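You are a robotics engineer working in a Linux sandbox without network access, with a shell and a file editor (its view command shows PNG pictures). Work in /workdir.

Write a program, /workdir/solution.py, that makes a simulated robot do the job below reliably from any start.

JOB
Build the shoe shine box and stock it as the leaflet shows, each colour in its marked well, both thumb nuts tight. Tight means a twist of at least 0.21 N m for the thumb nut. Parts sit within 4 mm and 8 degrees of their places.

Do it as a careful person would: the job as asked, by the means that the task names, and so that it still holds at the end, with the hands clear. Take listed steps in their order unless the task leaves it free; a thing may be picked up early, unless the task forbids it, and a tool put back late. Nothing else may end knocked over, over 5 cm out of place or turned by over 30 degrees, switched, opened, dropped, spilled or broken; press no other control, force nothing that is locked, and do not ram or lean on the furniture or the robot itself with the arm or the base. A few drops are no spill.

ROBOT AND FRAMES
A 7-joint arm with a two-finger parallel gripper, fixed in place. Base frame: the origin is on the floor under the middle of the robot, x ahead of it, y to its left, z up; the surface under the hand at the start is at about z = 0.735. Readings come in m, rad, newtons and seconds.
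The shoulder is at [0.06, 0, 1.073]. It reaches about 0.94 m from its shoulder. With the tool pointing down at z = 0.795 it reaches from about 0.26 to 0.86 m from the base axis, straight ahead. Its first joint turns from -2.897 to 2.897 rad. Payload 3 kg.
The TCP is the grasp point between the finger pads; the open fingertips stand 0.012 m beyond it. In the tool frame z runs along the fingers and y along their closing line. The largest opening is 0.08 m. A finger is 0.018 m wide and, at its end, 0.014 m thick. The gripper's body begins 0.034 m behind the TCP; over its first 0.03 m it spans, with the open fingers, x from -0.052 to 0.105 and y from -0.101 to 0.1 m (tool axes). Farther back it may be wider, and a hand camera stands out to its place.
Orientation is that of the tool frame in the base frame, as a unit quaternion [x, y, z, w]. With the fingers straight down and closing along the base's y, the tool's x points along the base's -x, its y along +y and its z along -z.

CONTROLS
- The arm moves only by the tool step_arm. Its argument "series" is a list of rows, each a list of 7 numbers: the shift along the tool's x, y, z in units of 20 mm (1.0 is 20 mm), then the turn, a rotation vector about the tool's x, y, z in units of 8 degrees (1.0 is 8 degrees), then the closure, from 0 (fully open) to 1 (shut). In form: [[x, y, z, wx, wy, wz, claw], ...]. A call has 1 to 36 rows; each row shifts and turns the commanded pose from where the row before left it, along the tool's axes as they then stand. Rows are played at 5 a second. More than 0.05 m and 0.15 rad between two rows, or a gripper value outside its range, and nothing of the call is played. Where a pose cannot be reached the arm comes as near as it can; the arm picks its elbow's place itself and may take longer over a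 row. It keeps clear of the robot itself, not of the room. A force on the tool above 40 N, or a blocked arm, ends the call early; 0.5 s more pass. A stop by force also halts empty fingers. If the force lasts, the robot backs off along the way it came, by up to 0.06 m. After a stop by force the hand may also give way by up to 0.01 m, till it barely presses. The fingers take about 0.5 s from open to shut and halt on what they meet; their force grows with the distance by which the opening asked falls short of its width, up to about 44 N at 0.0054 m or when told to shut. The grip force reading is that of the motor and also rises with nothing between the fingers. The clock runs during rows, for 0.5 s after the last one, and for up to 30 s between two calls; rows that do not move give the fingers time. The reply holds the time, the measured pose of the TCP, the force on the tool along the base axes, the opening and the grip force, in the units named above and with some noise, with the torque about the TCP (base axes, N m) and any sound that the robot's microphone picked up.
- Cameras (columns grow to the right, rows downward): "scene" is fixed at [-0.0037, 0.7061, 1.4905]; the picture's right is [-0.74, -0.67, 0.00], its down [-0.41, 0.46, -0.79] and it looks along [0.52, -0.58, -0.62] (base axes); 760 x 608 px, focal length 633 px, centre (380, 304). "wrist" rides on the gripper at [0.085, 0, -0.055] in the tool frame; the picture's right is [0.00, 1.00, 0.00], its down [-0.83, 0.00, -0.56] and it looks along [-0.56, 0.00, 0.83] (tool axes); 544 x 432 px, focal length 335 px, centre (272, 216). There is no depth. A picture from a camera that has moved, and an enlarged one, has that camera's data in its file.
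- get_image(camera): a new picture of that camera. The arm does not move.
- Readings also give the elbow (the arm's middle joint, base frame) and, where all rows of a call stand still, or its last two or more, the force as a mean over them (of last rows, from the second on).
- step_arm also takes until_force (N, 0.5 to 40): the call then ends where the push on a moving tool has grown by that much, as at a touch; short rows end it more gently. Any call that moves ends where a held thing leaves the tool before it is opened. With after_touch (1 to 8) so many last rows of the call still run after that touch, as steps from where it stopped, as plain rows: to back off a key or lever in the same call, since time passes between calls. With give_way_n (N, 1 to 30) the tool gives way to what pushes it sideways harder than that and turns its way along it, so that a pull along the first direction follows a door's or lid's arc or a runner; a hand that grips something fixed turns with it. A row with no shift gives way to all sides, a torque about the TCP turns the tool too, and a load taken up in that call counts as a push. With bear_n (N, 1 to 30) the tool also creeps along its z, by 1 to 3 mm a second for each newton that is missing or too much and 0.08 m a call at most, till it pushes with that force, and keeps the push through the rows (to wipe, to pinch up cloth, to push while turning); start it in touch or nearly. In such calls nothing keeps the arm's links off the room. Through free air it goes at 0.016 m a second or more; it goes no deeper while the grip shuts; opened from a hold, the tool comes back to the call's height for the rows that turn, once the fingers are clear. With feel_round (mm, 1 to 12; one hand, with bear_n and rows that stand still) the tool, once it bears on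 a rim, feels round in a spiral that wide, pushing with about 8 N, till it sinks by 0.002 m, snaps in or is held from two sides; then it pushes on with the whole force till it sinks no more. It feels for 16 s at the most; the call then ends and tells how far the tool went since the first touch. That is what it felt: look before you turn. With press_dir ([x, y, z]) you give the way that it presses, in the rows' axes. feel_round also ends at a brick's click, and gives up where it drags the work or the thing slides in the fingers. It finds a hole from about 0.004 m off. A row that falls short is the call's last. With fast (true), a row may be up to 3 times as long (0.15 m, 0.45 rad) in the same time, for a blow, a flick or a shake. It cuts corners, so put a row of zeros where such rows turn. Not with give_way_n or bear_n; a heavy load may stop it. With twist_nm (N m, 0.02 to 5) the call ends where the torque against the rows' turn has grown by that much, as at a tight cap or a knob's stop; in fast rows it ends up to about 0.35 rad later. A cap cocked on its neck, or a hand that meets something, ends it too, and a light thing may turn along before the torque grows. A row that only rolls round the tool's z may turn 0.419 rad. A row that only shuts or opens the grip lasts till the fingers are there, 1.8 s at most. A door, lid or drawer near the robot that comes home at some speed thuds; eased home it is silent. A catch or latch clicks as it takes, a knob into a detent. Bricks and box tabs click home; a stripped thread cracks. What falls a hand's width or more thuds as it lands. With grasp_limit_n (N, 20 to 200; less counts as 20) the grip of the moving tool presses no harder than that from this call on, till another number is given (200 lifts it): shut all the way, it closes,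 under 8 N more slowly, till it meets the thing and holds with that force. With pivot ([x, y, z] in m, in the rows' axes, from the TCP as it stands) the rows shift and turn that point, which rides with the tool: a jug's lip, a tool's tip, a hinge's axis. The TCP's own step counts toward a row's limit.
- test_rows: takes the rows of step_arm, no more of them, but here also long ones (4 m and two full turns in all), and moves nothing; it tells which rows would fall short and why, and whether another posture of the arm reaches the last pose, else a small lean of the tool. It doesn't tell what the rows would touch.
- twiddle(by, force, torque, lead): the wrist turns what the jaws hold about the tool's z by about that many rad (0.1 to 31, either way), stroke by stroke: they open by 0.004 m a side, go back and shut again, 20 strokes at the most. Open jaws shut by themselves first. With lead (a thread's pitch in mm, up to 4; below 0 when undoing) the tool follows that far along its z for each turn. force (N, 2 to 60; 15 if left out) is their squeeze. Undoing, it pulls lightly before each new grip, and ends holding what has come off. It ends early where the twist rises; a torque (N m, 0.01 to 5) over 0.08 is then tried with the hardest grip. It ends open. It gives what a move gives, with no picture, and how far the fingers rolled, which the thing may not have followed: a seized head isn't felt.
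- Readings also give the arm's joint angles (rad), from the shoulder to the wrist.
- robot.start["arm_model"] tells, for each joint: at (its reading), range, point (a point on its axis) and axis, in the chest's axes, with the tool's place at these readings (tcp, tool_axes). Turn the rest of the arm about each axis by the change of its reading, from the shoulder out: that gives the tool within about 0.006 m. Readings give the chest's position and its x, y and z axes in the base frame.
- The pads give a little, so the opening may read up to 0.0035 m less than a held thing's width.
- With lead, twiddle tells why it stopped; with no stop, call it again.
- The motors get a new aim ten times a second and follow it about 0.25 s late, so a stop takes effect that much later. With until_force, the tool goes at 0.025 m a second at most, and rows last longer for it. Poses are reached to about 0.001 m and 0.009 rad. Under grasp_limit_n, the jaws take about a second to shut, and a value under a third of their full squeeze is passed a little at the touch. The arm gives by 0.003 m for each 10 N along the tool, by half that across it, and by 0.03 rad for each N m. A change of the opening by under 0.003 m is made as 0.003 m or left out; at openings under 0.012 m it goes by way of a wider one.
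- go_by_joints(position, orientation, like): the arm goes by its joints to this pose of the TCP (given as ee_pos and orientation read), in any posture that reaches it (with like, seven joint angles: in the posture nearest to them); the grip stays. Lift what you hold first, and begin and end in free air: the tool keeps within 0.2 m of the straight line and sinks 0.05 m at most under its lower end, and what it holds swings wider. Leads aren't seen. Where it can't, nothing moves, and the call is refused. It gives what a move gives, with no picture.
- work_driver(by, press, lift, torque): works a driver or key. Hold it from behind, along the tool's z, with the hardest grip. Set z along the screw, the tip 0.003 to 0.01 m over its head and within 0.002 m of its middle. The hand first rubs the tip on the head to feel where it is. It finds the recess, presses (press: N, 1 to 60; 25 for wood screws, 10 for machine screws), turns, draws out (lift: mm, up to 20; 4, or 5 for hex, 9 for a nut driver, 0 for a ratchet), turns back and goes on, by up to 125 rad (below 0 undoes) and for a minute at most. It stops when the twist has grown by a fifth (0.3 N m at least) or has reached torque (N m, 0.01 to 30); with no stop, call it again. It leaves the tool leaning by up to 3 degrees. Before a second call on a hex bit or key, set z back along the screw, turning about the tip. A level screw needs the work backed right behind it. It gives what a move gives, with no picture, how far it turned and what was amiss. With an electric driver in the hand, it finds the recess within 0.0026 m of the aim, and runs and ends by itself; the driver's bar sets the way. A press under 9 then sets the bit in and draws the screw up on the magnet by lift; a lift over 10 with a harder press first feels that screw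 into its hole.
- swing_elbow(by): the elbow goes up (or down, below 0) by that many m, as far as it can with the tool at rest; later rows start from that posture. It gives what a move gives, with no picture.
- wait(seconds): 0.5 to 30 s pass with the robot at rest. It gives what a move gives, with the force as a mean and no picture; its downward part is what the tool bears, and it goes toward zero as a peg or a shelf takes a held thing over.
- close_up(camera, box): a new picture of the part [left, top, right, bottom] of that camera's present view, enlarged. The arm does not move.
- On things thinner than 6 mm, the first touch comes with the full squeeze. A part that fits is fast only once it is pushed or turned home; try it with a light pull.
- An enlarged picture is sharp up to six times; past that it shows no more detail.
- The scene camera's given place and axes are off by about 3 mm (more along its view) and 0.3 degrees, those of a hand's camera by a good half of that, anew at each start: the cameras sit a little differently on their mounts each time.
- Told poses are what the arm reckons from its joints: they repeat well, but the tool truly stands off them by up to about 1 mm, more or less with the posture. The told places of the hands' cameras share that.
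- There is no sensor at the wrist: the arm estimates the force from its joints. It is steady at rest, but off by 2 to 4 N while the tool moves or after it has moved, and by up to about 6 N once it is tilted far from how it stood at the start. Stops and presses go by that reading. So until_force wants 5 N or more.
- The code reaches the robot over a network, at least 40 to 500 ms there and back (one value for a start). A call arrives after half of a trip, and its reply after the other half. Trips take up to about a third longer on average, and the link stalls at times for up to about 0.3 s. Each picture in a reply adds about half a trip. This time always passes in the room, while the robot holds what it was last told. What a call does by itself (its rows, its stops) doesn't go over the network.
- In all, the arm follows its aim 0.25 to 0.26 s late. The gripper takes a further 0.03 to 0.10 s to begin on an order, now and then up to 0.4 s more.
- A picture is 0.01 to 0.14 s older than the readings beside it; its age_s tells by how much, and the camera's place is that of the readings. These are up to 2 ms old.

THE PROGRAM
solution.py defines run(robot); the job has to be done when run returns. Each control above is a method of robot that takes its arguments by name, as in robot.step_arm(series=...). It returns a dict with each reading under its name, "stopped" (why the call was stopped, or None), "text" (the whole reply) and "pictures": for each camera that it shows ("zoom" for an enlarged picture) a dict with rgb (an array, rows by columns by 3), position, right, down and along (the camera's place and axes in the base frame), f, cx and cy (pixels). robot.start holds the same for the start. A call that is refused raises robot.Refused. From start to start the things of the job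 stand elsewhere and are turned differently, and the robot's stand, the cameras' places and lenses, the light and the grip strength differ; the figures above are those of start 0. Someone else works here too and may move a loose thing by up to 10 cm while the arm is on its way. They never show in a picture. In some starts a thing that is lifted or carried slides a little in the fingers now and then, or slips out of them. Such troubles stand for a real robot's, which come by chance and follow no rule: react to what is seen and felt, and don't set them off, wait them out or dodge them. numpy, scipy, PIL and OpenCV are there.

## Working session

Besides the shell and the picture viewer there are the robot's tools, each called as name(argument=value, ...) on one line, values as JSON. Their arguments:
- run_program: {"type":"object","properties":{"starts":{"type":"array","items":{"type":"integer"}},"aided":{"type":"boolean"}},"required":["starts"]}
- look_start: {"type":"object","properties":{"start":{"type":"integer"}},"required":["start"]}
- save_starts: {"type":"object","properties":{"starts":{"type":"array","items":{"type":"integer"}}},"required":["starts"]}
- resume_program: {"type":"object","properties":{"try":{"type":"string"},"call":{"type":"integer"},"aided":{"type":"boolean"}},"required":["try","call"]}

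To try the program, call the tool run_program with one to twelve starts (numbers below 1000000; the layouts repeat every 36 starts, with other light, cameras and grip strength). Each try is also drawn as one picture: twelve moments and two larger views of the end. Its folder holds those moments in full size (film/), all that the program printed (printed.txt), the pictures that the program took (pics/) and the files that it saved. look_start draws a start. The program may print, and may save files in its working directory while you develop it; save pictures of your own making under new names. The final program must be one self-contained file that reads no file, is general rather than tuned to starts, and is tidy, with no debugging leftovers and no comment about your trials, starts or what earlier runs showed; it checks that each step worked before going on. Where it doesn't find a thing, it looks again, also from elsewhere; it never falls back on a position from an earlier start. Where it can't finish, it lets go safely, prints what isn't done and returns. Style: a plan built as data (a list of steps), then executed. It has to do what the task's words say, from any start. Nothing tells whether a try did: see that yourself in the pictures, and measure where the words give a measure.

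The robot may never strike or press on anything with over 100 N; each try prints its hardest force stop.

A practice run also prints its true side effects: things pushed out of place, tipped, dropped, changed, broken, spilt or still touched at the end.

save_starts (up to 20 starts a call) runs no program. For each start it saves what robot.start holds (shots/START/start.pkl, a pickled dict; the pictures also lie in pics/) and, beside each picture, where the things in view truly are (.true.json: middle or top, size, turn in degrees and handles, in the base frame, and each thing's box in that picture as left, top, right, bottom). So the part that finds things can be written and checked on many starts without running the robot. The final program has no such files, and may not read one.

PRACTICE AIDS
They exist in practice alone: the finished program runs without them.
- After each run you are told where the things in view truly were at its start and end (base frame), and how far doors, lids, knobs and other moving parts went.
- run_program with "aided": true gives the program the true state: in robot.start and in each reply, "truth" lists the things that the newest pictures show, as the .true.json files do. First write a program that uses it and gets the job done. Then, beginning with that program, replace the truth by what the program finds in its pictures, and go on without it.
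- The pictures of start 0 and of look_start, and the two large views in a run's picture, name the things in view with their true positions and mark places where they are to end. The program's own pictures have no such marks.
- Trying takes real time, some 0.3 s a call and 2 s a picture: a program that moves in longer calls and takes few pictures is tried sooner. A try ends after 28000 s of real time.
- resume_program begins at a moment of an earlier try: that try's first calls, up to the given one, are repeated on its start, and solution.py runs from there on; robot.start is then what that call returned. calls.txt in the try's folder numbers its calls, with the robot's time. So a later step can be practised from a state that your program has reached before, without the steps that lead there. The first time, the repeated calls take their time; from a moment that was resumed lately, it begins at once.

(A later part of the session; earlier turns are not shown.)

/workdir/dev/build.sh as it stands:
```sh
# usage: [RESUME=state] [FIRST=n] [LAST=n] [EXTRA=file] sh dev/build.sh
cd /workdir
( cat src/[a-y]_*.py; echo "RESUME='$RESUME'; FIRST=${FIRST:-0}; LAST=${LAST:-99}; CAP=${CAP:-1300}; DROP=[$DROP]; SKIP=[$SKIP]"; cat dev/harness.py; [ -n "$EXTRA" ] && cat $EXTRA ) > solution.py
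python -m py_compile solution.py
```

```bash
cd /workdir; cat src/i_work.py
```

```text
# ---------------------------------------------------------------------------------------------- handling

ATTEMPTS = 8
PITCH = 1.25 * MM
THREAD = 7.7 * MM
TWIST = 0.5
NUT_FLATS = 25 * MM, 27.9 * MM


class Worker:
    """Takes things, puts them in their seats and checks that they are there."""

    def __init__(self, scene):
        self.scene, self.arm = scene, scene.arm
        self.done, self.jams, self.troubled = set(), 0, False

    # Taking

    def approach(self, tool, spheres):
        """Goes to where the hand can come down to the tool pose in a straight line."""
        way = Z if self.scene.held else way_up(tool)
        q, room = self.arm.chain.postures(tool[None])
        q, reached = self.arm.chain.solve(shifted(tool, rise(tool, spheres, 0.15 + 0.09 * tool[2, 2]) / way[2] * way)[None], q)
        if room[0] < 0 or not reached[0]:
            raise Trouble("the place is out of reach")
        self.scene.travel(q[0])
        self.arm.pause()

    def take(self, thing, move, views):
        """Grips the thing, checking on the way down that it is still there, and lifts it a little."""
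        scene, arm, kind = self.scene, self.arm, thing.kind
        thing.pose = move.tool @ inverse(move.hold)
        arm.grip(move.gap)
        self.approach(move.tool, hand_points(move.gap))
        for height in (0.035, 0):
            views = [*views, scene.picture(scene.surroundings(thing, 0.012))]
            found = scene.refit(thing, views[-1:], 2, 1.5)
            if found.quality < kind.sure - 0.08:
                raise Trouble(f"the {thing} is not where it was")
            thing.pose = scene.refit(thing, views, 1.5, 0.3 if kind.round else 1).pose
            tool = pose((thing.pose @ move.hold)[:3, 3], (move.tool if kind.round else thing.pose @ move.hold)[:3, :3])
            if height:
                scene.check(arm.move(shifted(tool, height * way_up(tool)), rest=2))
            else:
                scene.check(arm.move(tool, stride=0.004, rest=1, until_force=9))
        arm.grip(0, rows=3)
        if not -5 * MM < arm.gap - move.grips.width < 2 * MM:
            scene.miss(thing)
            raise Trouble(f"the fingers closed to {arm.gap / MM:.0f} mm on the {thing}")
        self.lift(thing, move.grips, inverse(move.hold))

    def lift(self, thing, grips, in_hand):
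        scene, arm = self.scene, self.arm
        scene.held, scene.grips, scene.in_hand, scene.as_taken = thing, grips, in_hand, in_hand
        thing.guesses, thing.near, thing.step, self.jams = [thing.pose], None, None, 0
        scene.check(arm.move(shifted(arm.aim, 0.03 * Z), stride=0.005, until_force=20))
        arm.pause()

    def push(self, thing, push):
        """Slides or turns a thing that the fingers can't straddle squarely, or snatches it and lays it elsewhere."""
        scene, arm, track = self.scene, self.arm, push.track
        arm.grip(OPEN)
        self.approach(track[0], hand_points(OPEN))
        if scene.refit(thing, [scene.picture(scene.surroundings(thing, 0.012))], 2, 1.5).quality < thing.kind.sure - 0.08:
            raise Trouble(f"the {thing} is not where it was")
        arm.grip(push.gap, rows=3)
        scene.check(arm.move(shifted(track[0], 0.035 * way_up(track[0])), rest=2))
        scene.check(arm.move(track[0], stride=0.004, rest=1, until_force=9))
        arm.follow([T for a, b in zip(track, track[1:]) for T in steps_between(a, b, 0.003)], until_force=10)
        if push.grips:
            for gap in (0.06, 0.045, 0.025, 0):
                arm.grip(gap, rows=3)
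            self.lift(thing, push.grips, inverse(track[-1]) @ push.end)
            return self.set_down()
        shift = (arm.tool[:3, 3] - track[0, :3, 3]) * (1, 1, 0)
        scene.lose(thing, thing.centre + shift)
        scene.check(arm.move(shifted(arm.aim, -2 * MM * unit(shift)), rest=1))
        scene.check(arm.move(shifted(arm.aim, 0.03 * Z), stride=0.005))
        scene.rise()
        arm.grip(0.06)

    def make_room(self, thing, goals, waiting):
        """For a thing that can't be taken: scoops it up, sets aside a loose thing or one of the stock that hinders, or pushes it."""
        scene, chain, resting = self.scene, self.arm.chain, self.scene.resting_goals(thing)
        scoop = plan_scoop(chain, thing.kind, thing.pose, resting, scene.solids(thing))
        if scoop:
            return self.push(thing, scoop)
        loose = [t for t in scene.loose(thing, *waiting) if thing not in scene.lying_on(*t.solid, t)]
        stock = [t for t in scene.standing(thing, *waiting) if t.step and t.step.mark is not None]
        for others, stage in itertools.product((loose, loose + stock), (goals, resting)):
            move = plan_pick(chain, thing.kind, thing.pose, stage, scene.solids(thing, *others))
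            hindering = move and in_the_way(others, np.concatenate([column(move.tool), column(move.end)]), hand_points(move.gap))
            if hindering:
                return self.set_aside(hindering[0], (thing, *waiting))
        push = plan_push(chain, thing.kind, thing.pose, resting, scene.solids(thing, *loose))
        if push is None:
            raise Trouble(f"there is no way to take the {thing}")
        hindering = in_the_way(loose, np.concatenate([column(push.track[0]), push.track, column(push.track[-1])]), hand_points(push.gap))
        hindering += in_the_way(loose, steps_between(thing.pose, push.end, 0.01), part_points(thing.kind.shape), -2 * MM)
        return self.set_aside(hindering[0], (thing, *waiting)) if hindering else self.push(thing, push)

    def advance(self, thing, views, stages, waiting=()):
        """Takes the thing for the first of the stages (goals) that is within one move, and returns that.

        If none is, or something lies on it, it does something towards that.
        """
        scene, first = self.scene, next(stages)
        on_top = [t for t in scene.lying_on(*thing.solid, thing) if t not in waiting]
        if on_top:
            return self.set_aside(on_top[0], (thing, *waiting))
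        for goals in itertools.chain([first], stages):
            move = plan_pick(self.arm.chain, thing.kind, thing.pose, goals, scene.solids(thing))
            if move:
                self.take(thing, move, views)
                return goals
        return self.make_room(thing, first, waiting)

    def set_aside(self, thing, waiting=()):
        """Moves the thing to a free place, or else does something towards that."""
        views = self.scene.inspect(thing)
        goals = self.advance(thing, views, iter([self.scene.resting_goals(thing, away=0.06)]), waiting)
        if goals:
            self.set_down(goals)

    def fetch(self, thing, step):
        """Takes the thing for its seat, unless it has dropped into that. What lies on the base is cleared away first."""
        scene = self.scene
        for _ in range(10):
            litter = [t for t in scene.loose(thing) if (np.abs(place(inverse(scene.base), t.centre)) < (0.16, 0.09, 1)).all()]
            litter += scene.lying_on(thing.kind.shape, step.seat(scene), thing)
            if litter:
                self.set_aside(litter[0])
                continue
            views, goals = scene.inspect(thing), step.goals(scene)
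            if np.linalg.norm(thing.pose[:3, 3] - step.seat(scene)[:3, 3]) < 0.01 and self.sits(thing, step, views):
                return
            stage = self.advance(thing, views, scene.stages(thing, goals))
            if stage is goals:
                return
            if stage:
                self.set_down(stage)
        raise Trouble(f"there is no way to take the {thing}")

    # Putting

    def hover(self, goals):
        """Brings the held thing over the goal that suits its hold best, choosing anew if it moves in the fingers.

        Returns which goal that is and the drop for it, or None.
        """
        scene, arm = self.scene, self.arm
        scene.refit_load([scene.picture()], margin=0.11)
        for _ in range(3):
            hold = inverse(scene.in_hand)
            costs, tools, drops = placements(arm.chain, scene.grips.span, hold[None], goals.poses, scene.solids(), goals.drops)
            best = best_placement(goals.costs + costs[0], tools[0], scene.grips.span, scene.solids())
            if best is None:
                return None
            scene.held.guesses.append(goals.poses[best])
            scene.rise()
            self.approach(goals.poses[best] @ hold, scene.spheres())
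            scene.refit_load([scene.picture()])
            distance, angle = gap_between(hold, inverse(scene.in_hand))
            if distance < 4 * MM and angle < 3 * DEG:
                break
        return best, drops[0, best]

    def set_down(self, goals=None):
        """Sets the held thing down at one of the goals, or else in any resting place."""
        scene, arm, thing = self.scene, self.arm, self.scene.held
        choice = goals and self.hover(goals)
        if not choice:
            goals = scene.resting_goals(thing)
            choice = self.hover(goals)
        if not choice:
            raise Trouble(f"the {thing} can't be set down as it is held")
        goal = goals.poses[choice[0]]
        thing.rests += (goal,)
        scene.check(arm.move(shifted(goal @ inverse(scene.in_hand), (0.012 if thing.kind.round else 0.018) * Z), rest=2))
        if thing.kind.round:
            arm.move(shifted(arm.aim, -0.014 * Z), stride=MM, rest=1, until_force=6)
            scene.check()
        elif abs(goal[2, 0]) > 0.9:
            self.peck(goal[:3, 1])
        else:
            self.lower(goal, 0.015, 0)
        self.release()

    def peck(self, sideways):
        """Tries spots side by side till the end of the held panel finds the gap between the rack's jaws, and lowers it in."""
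        arm, above = self.arm, self.arm.aim
        for start in shifted(above, np.outer(np.array([0, 1, -1, 2, -2, 3, -3, 4, -4]) * 1.4 * MM, sideways)):
            self.scene.check(arm.move(shifted(start, 2 * MM * Z), rest=1))
            if not arm.move(shifted(start, -0.011 * Z), stride=MM, rest=1, until_force=6):
                arm.move(shifted(start, -0.018 * Z), stride=1.5 * MM, rest=1, until_force=6)
                return self.scene.check()
            self.scene.check(arm.move(shifted(start, 2 * MM * Z)))
        raise Trouble(f"the {self.scene.held} does not go into the rack")

    def release(self):
        scene, arm = self.scene, self.arm
        thing, scene.held = scene.held, None
        thing.pose, thing.guesses = scene.load, []
        arm.grip(max(scene.grips.span, arm.gap) + 2 * SLACK, rows=2)
        scene.check(arm.move(shifted(arm.aim, (0.115 + 0.09 * arm.aim[2, 2]) * way_up(arm.aim)), stride=0.006))
        scene.rise()

    def settle(self, goal, ends):
        """Brings the ends (points of the tool's frame) to where the goal has them, sideways to a fraction of a millimetre.

        The joints stick and then slip, so the tool is jogged off and back till it comes to rest well enough.
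        """
        arm, offsets = self.arm, []
        self.scene.check(arm.move(goal, stride=0.004, rest=1))
        for tries in range(12):
            misses = (carry(arm.tool, ends) - carry(goal, ends)) @ goal[:3, 1]
            if np.abs(misses).max() < (0.2 + 0.025 * tries) * MM:
                break
            offsets.append(step_between(arm.aim, arm.tool))
            aim = nudged(goal, -np.sum(offsets, 0) / (len(offsets) + 1))
            miss = step_between(goal, arm.tool)
            jog = np.array([0, 1.5 * MM, 0, 0, 0, 0.012]) * np.sign(miss) * (np.abs(miss) > (1, 0.1 * MM, 1, 1, 1, 0.0012))
            self.scene.check(arm.follow([nudged(aim, jog)] * 3 + [aim] * 2))

    def measure(self):
        """Measures the base and the held thing in one picture; returns whether enough of the base showed."""
        views = [self.scene.picture()]
        self.scene.refit_load(views, margin=0.11)
        return self.scene.refit_base(views)

    def height(self, seat):
        """How high the held thing's foot is over the seat."""
        return self.scene.load[2, 3] - seat[2, 3]

    def put(self, step):
        """Brings the held thing over its seat, aligns it by eye and lowers it in."""
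        scene, arm, kind = self.scene, self.arm, step.kind
        choice = self.hover(step.goals(scene))
        if choice is None:
            self.set_down()
            raise Trouble("it could not be put in as it was held")
        which, drop = choice

        def over(height):
            return shifted(step.goals(scene).poses[which], height * Z) @ inverse(scene.in_hand)

        if not self.measure():
            above, middle = arm.aim, pose(place(scene.load, kind.shape.middle))
            scene.check(arm.move(middle @ spin(np.copysign(1.2, arm.q[6])) @ inverse(middle) @ above, rest=2))
            self.measure()
            scene.check(arm.move(above))
        scene.check(arm.move(over(kind.entry + 0.012), rest=3))
        self.measure()
        if kind.round:
            scene.check(arm.move(over(kind.entry + 3 * MM), stride=0.004, rest=1))
        else:
            self.settle(over(kind.entry + 3 * MM), carry(scene.in_hand, np.outer((-1, 1), kind.shape.high[0] * X)))
        self.lower(step.seat(scene), kind.entry, drop)

    def stir(self, depth, radius):
        """Sinks slowly by depth while going round in widening circles, so that an edge that has caught slips into its seat."""
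        rows = np.arange(1, 29)
        radii = radius * np.interp(rows, (0, 3, 18, 25, 28), (0, 0.25, 1, 1, 0))
        offsets = radii[:, None] * level(rows * np.pi / 3) - np.outer(np.interp(rows, (0, 6, 28), (0, 0.6, 1)) * depth, Z)
        self.arm.follow(shifted(self.arm.aim, offsets), until_force=25)
        self.scene.check()

    def lower(self, seat, entry, drop):
        """Lowers the held thing from over the entry of its seat till it is home, or within the drop of that."""
        scene, arm = self.scene, self.arm

        def down_to(height, stride, force):
            stopped = arm.move(shifted(arm.aim, (height - self.height(seat)) * Z), stride=stride, rest=1, until_force=force)
            scene.check()
            return stopped

        kind = scene.held.kind
        if kind.round:
            down_to(entry - 5 * MM, MM, 7)
        for radius in np.array([3, 4, 4] if kind.panel else [1.4, 2, 2.6]) * MM:
            if self.height(seat) > entry - 3.5 * MM:
                self.stir(np.clip(self.height(seat) - entry, 0, 3 * MM) + (7 if kind.panel else 4) * MM, radius)
            stopped = down_to(drop + 5 * MM, 3 * MM, 10) if self.height(seat) > drop + 7 * MM else None
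            stopped = stopped or down_to(drop - 0.5 * MM, 1.5 * MM, 8)
            if self.height(seat) < min(drop + (entry / 2 if kind.round else 4 * MM), entry - 2.5 * MM):
                return
            self.stir(2 * MM, radius if kind.panel else 1.4 * MM)
        self.jams += 1
        raise Trouble(f"the {scene.held} stops {self.height(seat) / MM:.0f} mm over its seat")

    def sits(self, thing, step, views):
        """Whether the views show the thing in its seat."""
        kind, found, seat = thing.kind, self.scene.locate(thing, views), step.seat(self.scene)
        off = np.linalg.norm(place(found.pose, kind.shape.middle) - place(seat, kind.shape.middle))
        square = kind.round or np.cos(kind.spins * heading((inverse(seat) @ found.pose)[:3, 0])) > np.cos(kind.spins * 3 * DEG)
        if found.quality > kind.sure and off < 3.2 * MM and angle_between(found.pose[:3, 2], Z) < 6 * DEG and square:
            thing.pose, thing.step = pose(seat[:3, 3], tip_onto(found.pose[:3, 2], Z) @ found.pose[:3, :3]), step
        return thing.step is step

    # Screwing

    def straddle(self, nut, axes):
        """Measures the nut on its stud from just above it, and lowers the open fingers round it."""
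        scene, arm = self.scene, self.arm
        arm.grip(NUTS.grips[0].width + 4 * SLACK)
        scene.check(arm.move(pose(place(nut.pose, 0.028 * Z), axes), rest=2))
        views = [scene.picture()]
        scene.refit_base(views)
        found = fit(NUT, nut.pose, views, [0.5, 0.5, 3, 0, 0, 0], reaches=(4, 2.5, 1.5, 1))
        if found.quality < NUTS.sure - 0.08:
            scene.lose(nut, nut.centre)
            raise Trouble("the nut is not on its stud")
        nut.pose = found.pose
        scene.check(arm.move(pose(place(nut.pose, 0.018 * Z), axes), stride=0.003, rest=1, until_force=9))

    def withstands(self):
        """Turns the nut on with the hardest grip; returns whether it stays behind, so that its corners force the fingers apart.

        That takes a twist of about half a newton metre.
        """
        arm = self.arm
        arm.grip(0, rows=3)
        least = arm.gap
        for _ in range(22):
            self.scene.check(arm.follow([arm.aim @ spin(0.06)]))
            least = min(least, arm.gap)
            if NUT_FLATS[0] < least < NUT_FLATS[1] and arm.gap > least + 0.45 * MM:
                return True
        return False

    # The actions of the plan

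    def look_round(self, step):
        self.scene.explore(PLAN)

    def fit_in(self, step):
        scene = self.scene
        things = [t for t in scene.things if (t.kind, t.paint, t.step) == (step.kind, scene.marks.get(step, t.paint), None)]
        if scene.held and (scene.held not in things or self.jams > 1):
            self.set_down()
        if scene.held is None:
            for lost in [t for t in scene.things if t.pose is None and t.near is not None]:
                scene.inspect(lost)
            seat = step.seat(scene)[:3, 3]
            self.fetch(min(things, key=lambda t: np.inf if t.pose is None else np.linalg.norm(t.centre - seat) + (t.pose[2, 2] < 0.98)), step)
        thing = scene.held
        if thing is None:
            return
        self.put(step)
        self.release()
        self.arm.pause()
        views = [scene.picture()]
        scene.refit_base(views)
        if not (self.sits(thing, step, views) or self.sits(thing, step, scene.inspect(thing))):
            raise Trouble(f"the {thing} does not sit right")

    def tighten(self, step):
        """Runs the nut down, centring the hand on it every two turns, till it is seen on the foot rest and withstands a hard twist."""
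        scene, arm = self.scene, self.arm
        nut = min((t for t in scene.things if t.kind is NUTS and t.step), key=lambda t: np.linalg.norm(t.centre - step.seat(scene)[:3, 3]))
        tools = nut.pose @ pose(0.019 * Z, tool_axes(around(12)))
        arm.grip(NUTS.grips[0].width + 4 * SLACK)
        costs = stances(arm.chain, tools, arm.gap, scene.solids(nut), 0.06)
        costs += stances(arm.chain, tools @ spin(1.3), arm.gap, scene.solids(nut), 0.06)
        self.approach(tools[costs.argmin()], hand_points(arm.gap))
        axes, stopped = tip_onto(arm.aim[:3, 2], -Z) @ arm.aim[:3, :3], None
        for _ in range(14):
            self.straddle(nut, axes)
            slack = nut.pose[2, 3] - step.seat(scene)[2, 3]
            stiff = (stopped or slack < MM) and self.withstands()
            if stiff and slack < 2.2 * MM:
                arm.grip(NUTS.grips[0].width + 4 * SLACK, rows=2)
                return scene.rise()
            by = -3.0 if stiff else float(np.clip(2 * np.pi * slack / PITCH + 2, 3, 12.5))
            stopped = arm.call("twiddle", by=by, force=40 if stiff else 15, torque=TWIST, lead=np.sign(by) * PITCH / MM)
            arm.aim = arm.tool
            nut.pose = shifted(nut.pose, -np.clip(arm.reply["fingers rolled"] / (2 * np.pi) * PITCH, -MM, max(slack, 0)) * Z)
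        raise Trouble("the nut does not come tight")

    def review(self, step):
        """Looks whether all that has been put in still sits; what doesn't is sought, and its step is to be done again."""
        scene = self.scene
        views = scene.tour(REVIEW_SIGHTS, 0.3)
        scene.refit_base(views)
        for thing in [t for t in scene.things if t.step]:
            found = scene.refit(thing, views, 1, 1.5)
            if found.count > 60 and found.quality < thing.kind.sure - 0.08:
                its_step, thing.step = thing.step, None
                self.sits(thing, its_step, scene.inspect(thing))

    def withdraw(self, step):
        self.scene.rise()
        self.scene.gaze(place(self.scene.base, 0.08 * Z), 0, 35, 0.45)

    # Carrying out

    def back_off(self):
        """Frees the hand after trouble; a thing that it holds stays in it."""
        if self.scene.held is None:
            self.arm.grip(min(self.arm.gap + 0.014, OPEN), rows=2)
        self.scene.rise()
        if self.scene.held is None:
            self.arm.grip(0.06)
        self.arm.pause()

    def let_go(self):
        """Sets down what is held, in its resting place or else straight below, and takes the hand clear."""
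        def lower_and_release():
            self.arm.move(shifted(self.arm.aim, (TABLE - self.arm.aim[2, 3]) * Z), stride=0.005, until_force=6)
            self.release()

        for action in (self.back_off, self.set_down, lower_and_release):
            try:
                if self.scene.held or action == self.back_off:
                    action()
            except Trouble as trouble:
                print(f"letting go: {trouble}")

    def undone(self, plan):
        """A step that has put a thing in its seat counts only while that thing is there."""
        seated = [thing.step for thing in self.scene.things]
        return [step for step in plan if step not in (seated if step.action is Worker.fit_in else self.done)]

    def attempt(self, step):
        try:
            if self.troubled:
                self.back_off()
            step.action(self, step)
            self.done.add(step)
            self.troubled = False
        except Trouble as trouble:
            print(f"{step.name}: {trouble}")
            self.troubled = True

    def carry_out(self, plan):
        """Always goes on with the first step that isn't done."""
        tries = Counter()
        while (left := self.undone(plan)) and tries[left[0]] < ATTEMPTS:
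            tries[left[0]] += 1
            self.attempt(left[0])
        if left:
            self.let_go()
            print("Not done: " + "; ".join(step.name for step in left))
        else:
            print("The box is built and stocked, and both nuts are tight.")
```

```bash
cd /workdir; rm -rf /tmp/src_054; cp -r src /tmp/src_054; df -h /workdir | tail -1; du -sh runs; cat dev/harness.py | head -120; CAP=1600 sh dev/build.sh
```

```text
/dev/vda        252G   14G   68G  17% /
12G	runs

import pickle, io, time, traceback, builtins
np.set_printoptions(precision=2, suppress=True, linewidth=170)
_log = None
def log(*a, **k):
    global _log
    if _log is None: _log = open('log.txt', 'w', buffering=1)
    builtins.print(*a, **k, file=_log)
def print(*a):
    log('!! #%d' % Proxy.me.n, *[str(x)[:260] for x in a])
def say(*a):
    log(*a); builtins.print(*a)
class Proxy:
    def __init__(s, robot, n): s.r, s.n, s.Refused, s.start, s.known, s.inhand, s.scene, s.step = robot, n, robot.Refused, robot.start, [], None, None, 0; Proxy.me = s
    def watch(s, r):
        sc = s.scene
        if 'ee_pos' in r: s.T = pose(r['ee_pos'], Rotation.from_quat(r['orientation']).as_matrix())
        truth = [dict(dict(tilt=0, yaw=0), **t) for t in r.get('truth') or []]
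        if not truth or not hasattr(s, 'T'): return
        for name in {t['name'] for t in truth}:
            new = [t for t in truth if t['name'] == name]; old = [t for t in s.known if t['name'] == name]
            while len(old) < (2 if name in ('thumb nut', 'red side panel', 'green end panel') else 1):
                old.append(dict(name=name, centre=None)); s.known.append(old[-1])
            C = np.array([[0.06 if o['centre'] is None else np.linalg.norm(np.subtract(t['centre'], o['centre'])) for o in old] for t in new])
            for i, j in zip(*linear_sum_assignment(np.sqrt(C))):
                t, o = new[i], old[j]
                mine = sc and sc.held and sc.held.kind.name.split()[-1] in name and np.linalg.norm(place(s.T @ sc.in_hand, sc.held.kind.shape.middle) - t['centre']) < 0.04
                if mine:
                    c = place(inverse(s.T), t['centre']) / MM
                    if s.inhand is None or np.linalg.norm(c - s.inhand) > 1.8:
                        log('   T #%d held %s in tool %s, believed %s tilt %s' % (s.n, name, c.round(1), (place(sc.in_hand, sc.held.kind.shape.middle) / MM).round(1), t['tilt'])); s.inhand = c
                elif o['centre'] is not None and (C[i, j] > 0.004 or abs(t['tilt'] - o['tilt']) > 6):
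                    log('   T #%d %s moved %s -> %s tilt %s -> %s yaw %s -> %s (tcp %s)' % (s.n, name, o['centre'], t['centre'], o['tilt'], t['tilt'], o['yaw'], t['yaw'], s.T[:3, 3].round(2)))
                elif o['centre'] is not None: continue
                o.update(t)
        if not (sc and sc.held): s.inhand = None
    def __getattr__(s, name):
        def f(**k):
            s.n += 1
            if s.n > CAP: log('!! CAP'); raise SystemExit
            r = getattr(s.r, name)(**k)
            s.last = r
            extra = [l[:110] for l in r['text'].split('\n') if l.split(':')[0] not in ('time_s','ee_pos','orientation','ft_force','mean force','moment','finger_gap','grip_force','joint angles','elbow','chest position','chest axes', "joints allow a turn about the tool's z of", 'strokes')]
            if extra and 'ft_force' in r: log('   #%d %s: %s' % (s.n, name, ' / '.join(extra)), r['ft_force'], r['moment'])
            s.watch(r)
            return r
        return f
for _i, _s in enumerate(PLAN): globals()['STEP%d' % _i] = _s
del _s
def _globals(): return {id(v): k for k, v in globals().items() if isinstance(v, (type, Shape, Kind, Step)) and (not isinstance(v, type) or v.__module__ == __name__)}
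def save(obj, name):
    G = _globals()
    class P(pickle.Pickler):
        def persistent_id(s, o): return 'robot' if isinstance(o, Proxy) else G.get(id(o))
    with open(name, 'wb') as f: P(f).dump(obj)
def restore(name, robot):
    class U(pickle.Unpickler):
        def persistent_load(s, k): return robot if k == 'robot' else globals()[k]
    return U(open(name, 'rb')).load()
def show(D): return '[%s | %s]' % (' '.join('%.1f' % v for v in D[:3, 3] / MM), ' '.join('%.2f' % v for v in turn_vector(D[:3, :3]) / DEG))
def wrap(cls, name, after, first=None):
    old = getattr(cls, name)
    def new(self, *a, **k):
        before = (self.fixtures.get(BASE), self.in_hand) if cls is Scene else None
        if first: first(self, *a, **k)
        r = old(self, *a, **k)
        if after: after(self, before, r, *a, **k)
        return r
    setattr(cls, name, new)
def N(): return Proxy.me.n
def overlay(scene, view, items, tag):
    im = view.rgb.copy()
    for shape, T, bl in items:
        p = carry(T, shape.edges(place(inverse(T), view.eye))[0]); p = p[view.shows(p, bl)]
        for u in view.project(p): cv2.circle(im, (int(u[0] * 16), int(u[1] * 16)), 10, (0, 255, 0), -1, cv2.LINE_AA, 4)
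    cv2.imwrite('v%04d_%s.jpg' % (view.n, tag), im[..., ::-1], [cv2.IMWRITE_JPEG_QUALITY, 85])
def _pic(s, b, v, *a):
    v.n = N()
    meta = View.__new__(View); meta.__dict__.update(v.__dict__); meta.rgb = None; meta.blurs = {}
    save((meta, s.fixtures, s.things, s.held, s.in_hand, Proxy.me.last.get('truth')), 'p%04d.pkl' % v.n)
wrap(Scene, 'picture', _pic)
def _refit(s, b, f, thing, views, *a, **k):
    log('   #%d refit %s q%.2f n%d %s tilt %.0f' % (N(), thing, f.quality, f.count, show(inverse(thing.pose) @ f.pose), angle_between(f.pose[:3, 2], Z) / DEG))
    for v in views[-2:]: overlay(s, v, [(thing.kind.shape, f.pose, s.blockers(thing))], 'r')
wrap(Scene, 'refit', _refit)
wrap(Scene, 'refit_base', lambda s, b, f, views: log('   #%d base %s q%.2f %s' % (N(), f, fit(BASE, s.base, views, [0] * 6, s.blockers(BASE), (1.2,)).quality, show(inverse(b[0]) @ s.base))))
def _load(s, b, f, views, *a, **k):
    log('   #%d load q%.2f n%d %s' % (N(), f.quality, f.count, show(inverse(b[1]) @ s.in_hand)))
    overlay(s, views[0], [(s.held.kind.shape, f.pose, []), (BASE, s.base, s.blockers(BASE))], 'l')
wrap(Scene, 'refit_load', _load)
def listing(s): return '; '.join('%s %s' % (t, None if t.pose is None else '%s t%.0f' % ((place(inverse(s.base), t.centre) / MM).round().astype(int), angle_between(t.pose[:3, 2], Z) / DEG)) for t in s.things if not t.step)
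wrap(Scene, 'explore', lambda s, *a: log('explored: cpu %.0f' % time.process_time(), 'fixtures', len(s.fixtures), 'mount', show(inverse(s.told_lens) @ s.lens), list(s.marks.values()), '\n   ', listing(s)))
_identify = identify
def identify(survey, wanted, *a):
    _identify(survey, wanted, *a)
    log('   #%d identify' % N(), ['%s %s' % (t, None if t.pose is None else '%s t%.0f' % (t.centre, angle_between(t.pose[:3, 2], Z) / DEG)) for t in wanted] if len(wanted) < 4 else '')
def _locate(s, b, f, thing, views):
    log('   #%d locate %s q%.2f n%d %s tilt %.0f' % (N(), thing, f.quality, f.count, show(inverse(thing.pose) @ f.pose), angle_between(f.pose[:3, 2], Z) / DEG))
    for v in views[-2:]: overlay(s, v, [(thing.kind.shape, f.pose, s.blockers(thing))], 'r')
wrap(Scene, 'locate', _locate)
wrap(Scene, 'lose', None, lambda s, t, near: log('!! #%d lost %s near %s' % (N(), t, near)))
wrap(Worker, 'settle', lambda s, b, r, goal, *a: log('   #%d settled %s' % (N(), show(inverse(goal) @ s.arm.tool))))
wrap(Worker, 'stir', lambda s, b, r, *a: log('   #%d stirred %s force %s' % (N(), show(inverse(s.scene.base) @ s.scene.load), s.arm.force)))
wrap(Worker, 'take', lambda s, *a: log('   #%d gap %.1f' % (N(), s.arm.gap / MM)),
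     lambda s, t, move, *a: log('!  #%d take %s cost %.1f gap %.0f hold %s tool z %s' % (N(), t, move.cost, move.gap / MM, show(move.hold @ spin(np.pi, Y)), move.tool[:3, 2])))
wrap(Worker, 'release', None, lambda s: log('   #%d release at %s force %s' % (N(), show(inverse(s.scene.base) @ s.scene.load), s.arm.force)))
wrap(Worker, 'set_aside', None, lambda s, t, *a: log('!! #%d set aside %s' % (N(), t)))
wrap(Worker, 'push', None, lambda s, t, p: log('!! #%d push %s gap %.0f n %d move %s' % (N(), t, p.gap / MM, len(p.track), show(inverse(s.scene.base) @ p.end @ inverse(t.pose) @ s.scene.base))))
wrap(Worker, 'lift', lambda s, *a: log('   #%d lifted gap %.1f' % (N(), s.arm.gap / MM)), lambda s, *a: log('   #%d shut gap %.1f force %s' % (N(), s.arm.gap / MM, s.arm.force)))
wrap(Worker, 'make_room', None, lambda s, t, *a: (save(s, 's%04d.pkl' % N()), log('!! #%d make room %s' % (N(), t))))
wrap(Worker, 'set_down', None, lambda s, *a: log('!! #%d set down %s' % (N(), s.scene.held)))
wrap(Worker, 'advance', None, lambda s, t, *a: (save(s, 'a%04d.pkl' % N()), log('   #%d advance %s at %s cpu %.0f' % (N(), t, show(inverse(s.scene.base) @ t.pose), time.process_time()))))
wrap(Worker, 'withstands', lambda s, b, r: log('   #%d withstands %s gap %.1f' % (N(), r, s.arm.gap / MM)))
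wrap(Worker, 'straddle', lambda s, b, r, nut, *a: log('   #%d nut at %s' % (N(), show(inverse(s.scene.base) @ nut.pose))))
_travel = Scene.travel
def travel(s, q):
    P = Proxy.me
    if s.held and P.step in DROP:
        DROP.remove(P.step); arm = s.arm
        rng = np.random.default_rng(int(abs(arm.q[0]) * 1e5))
```

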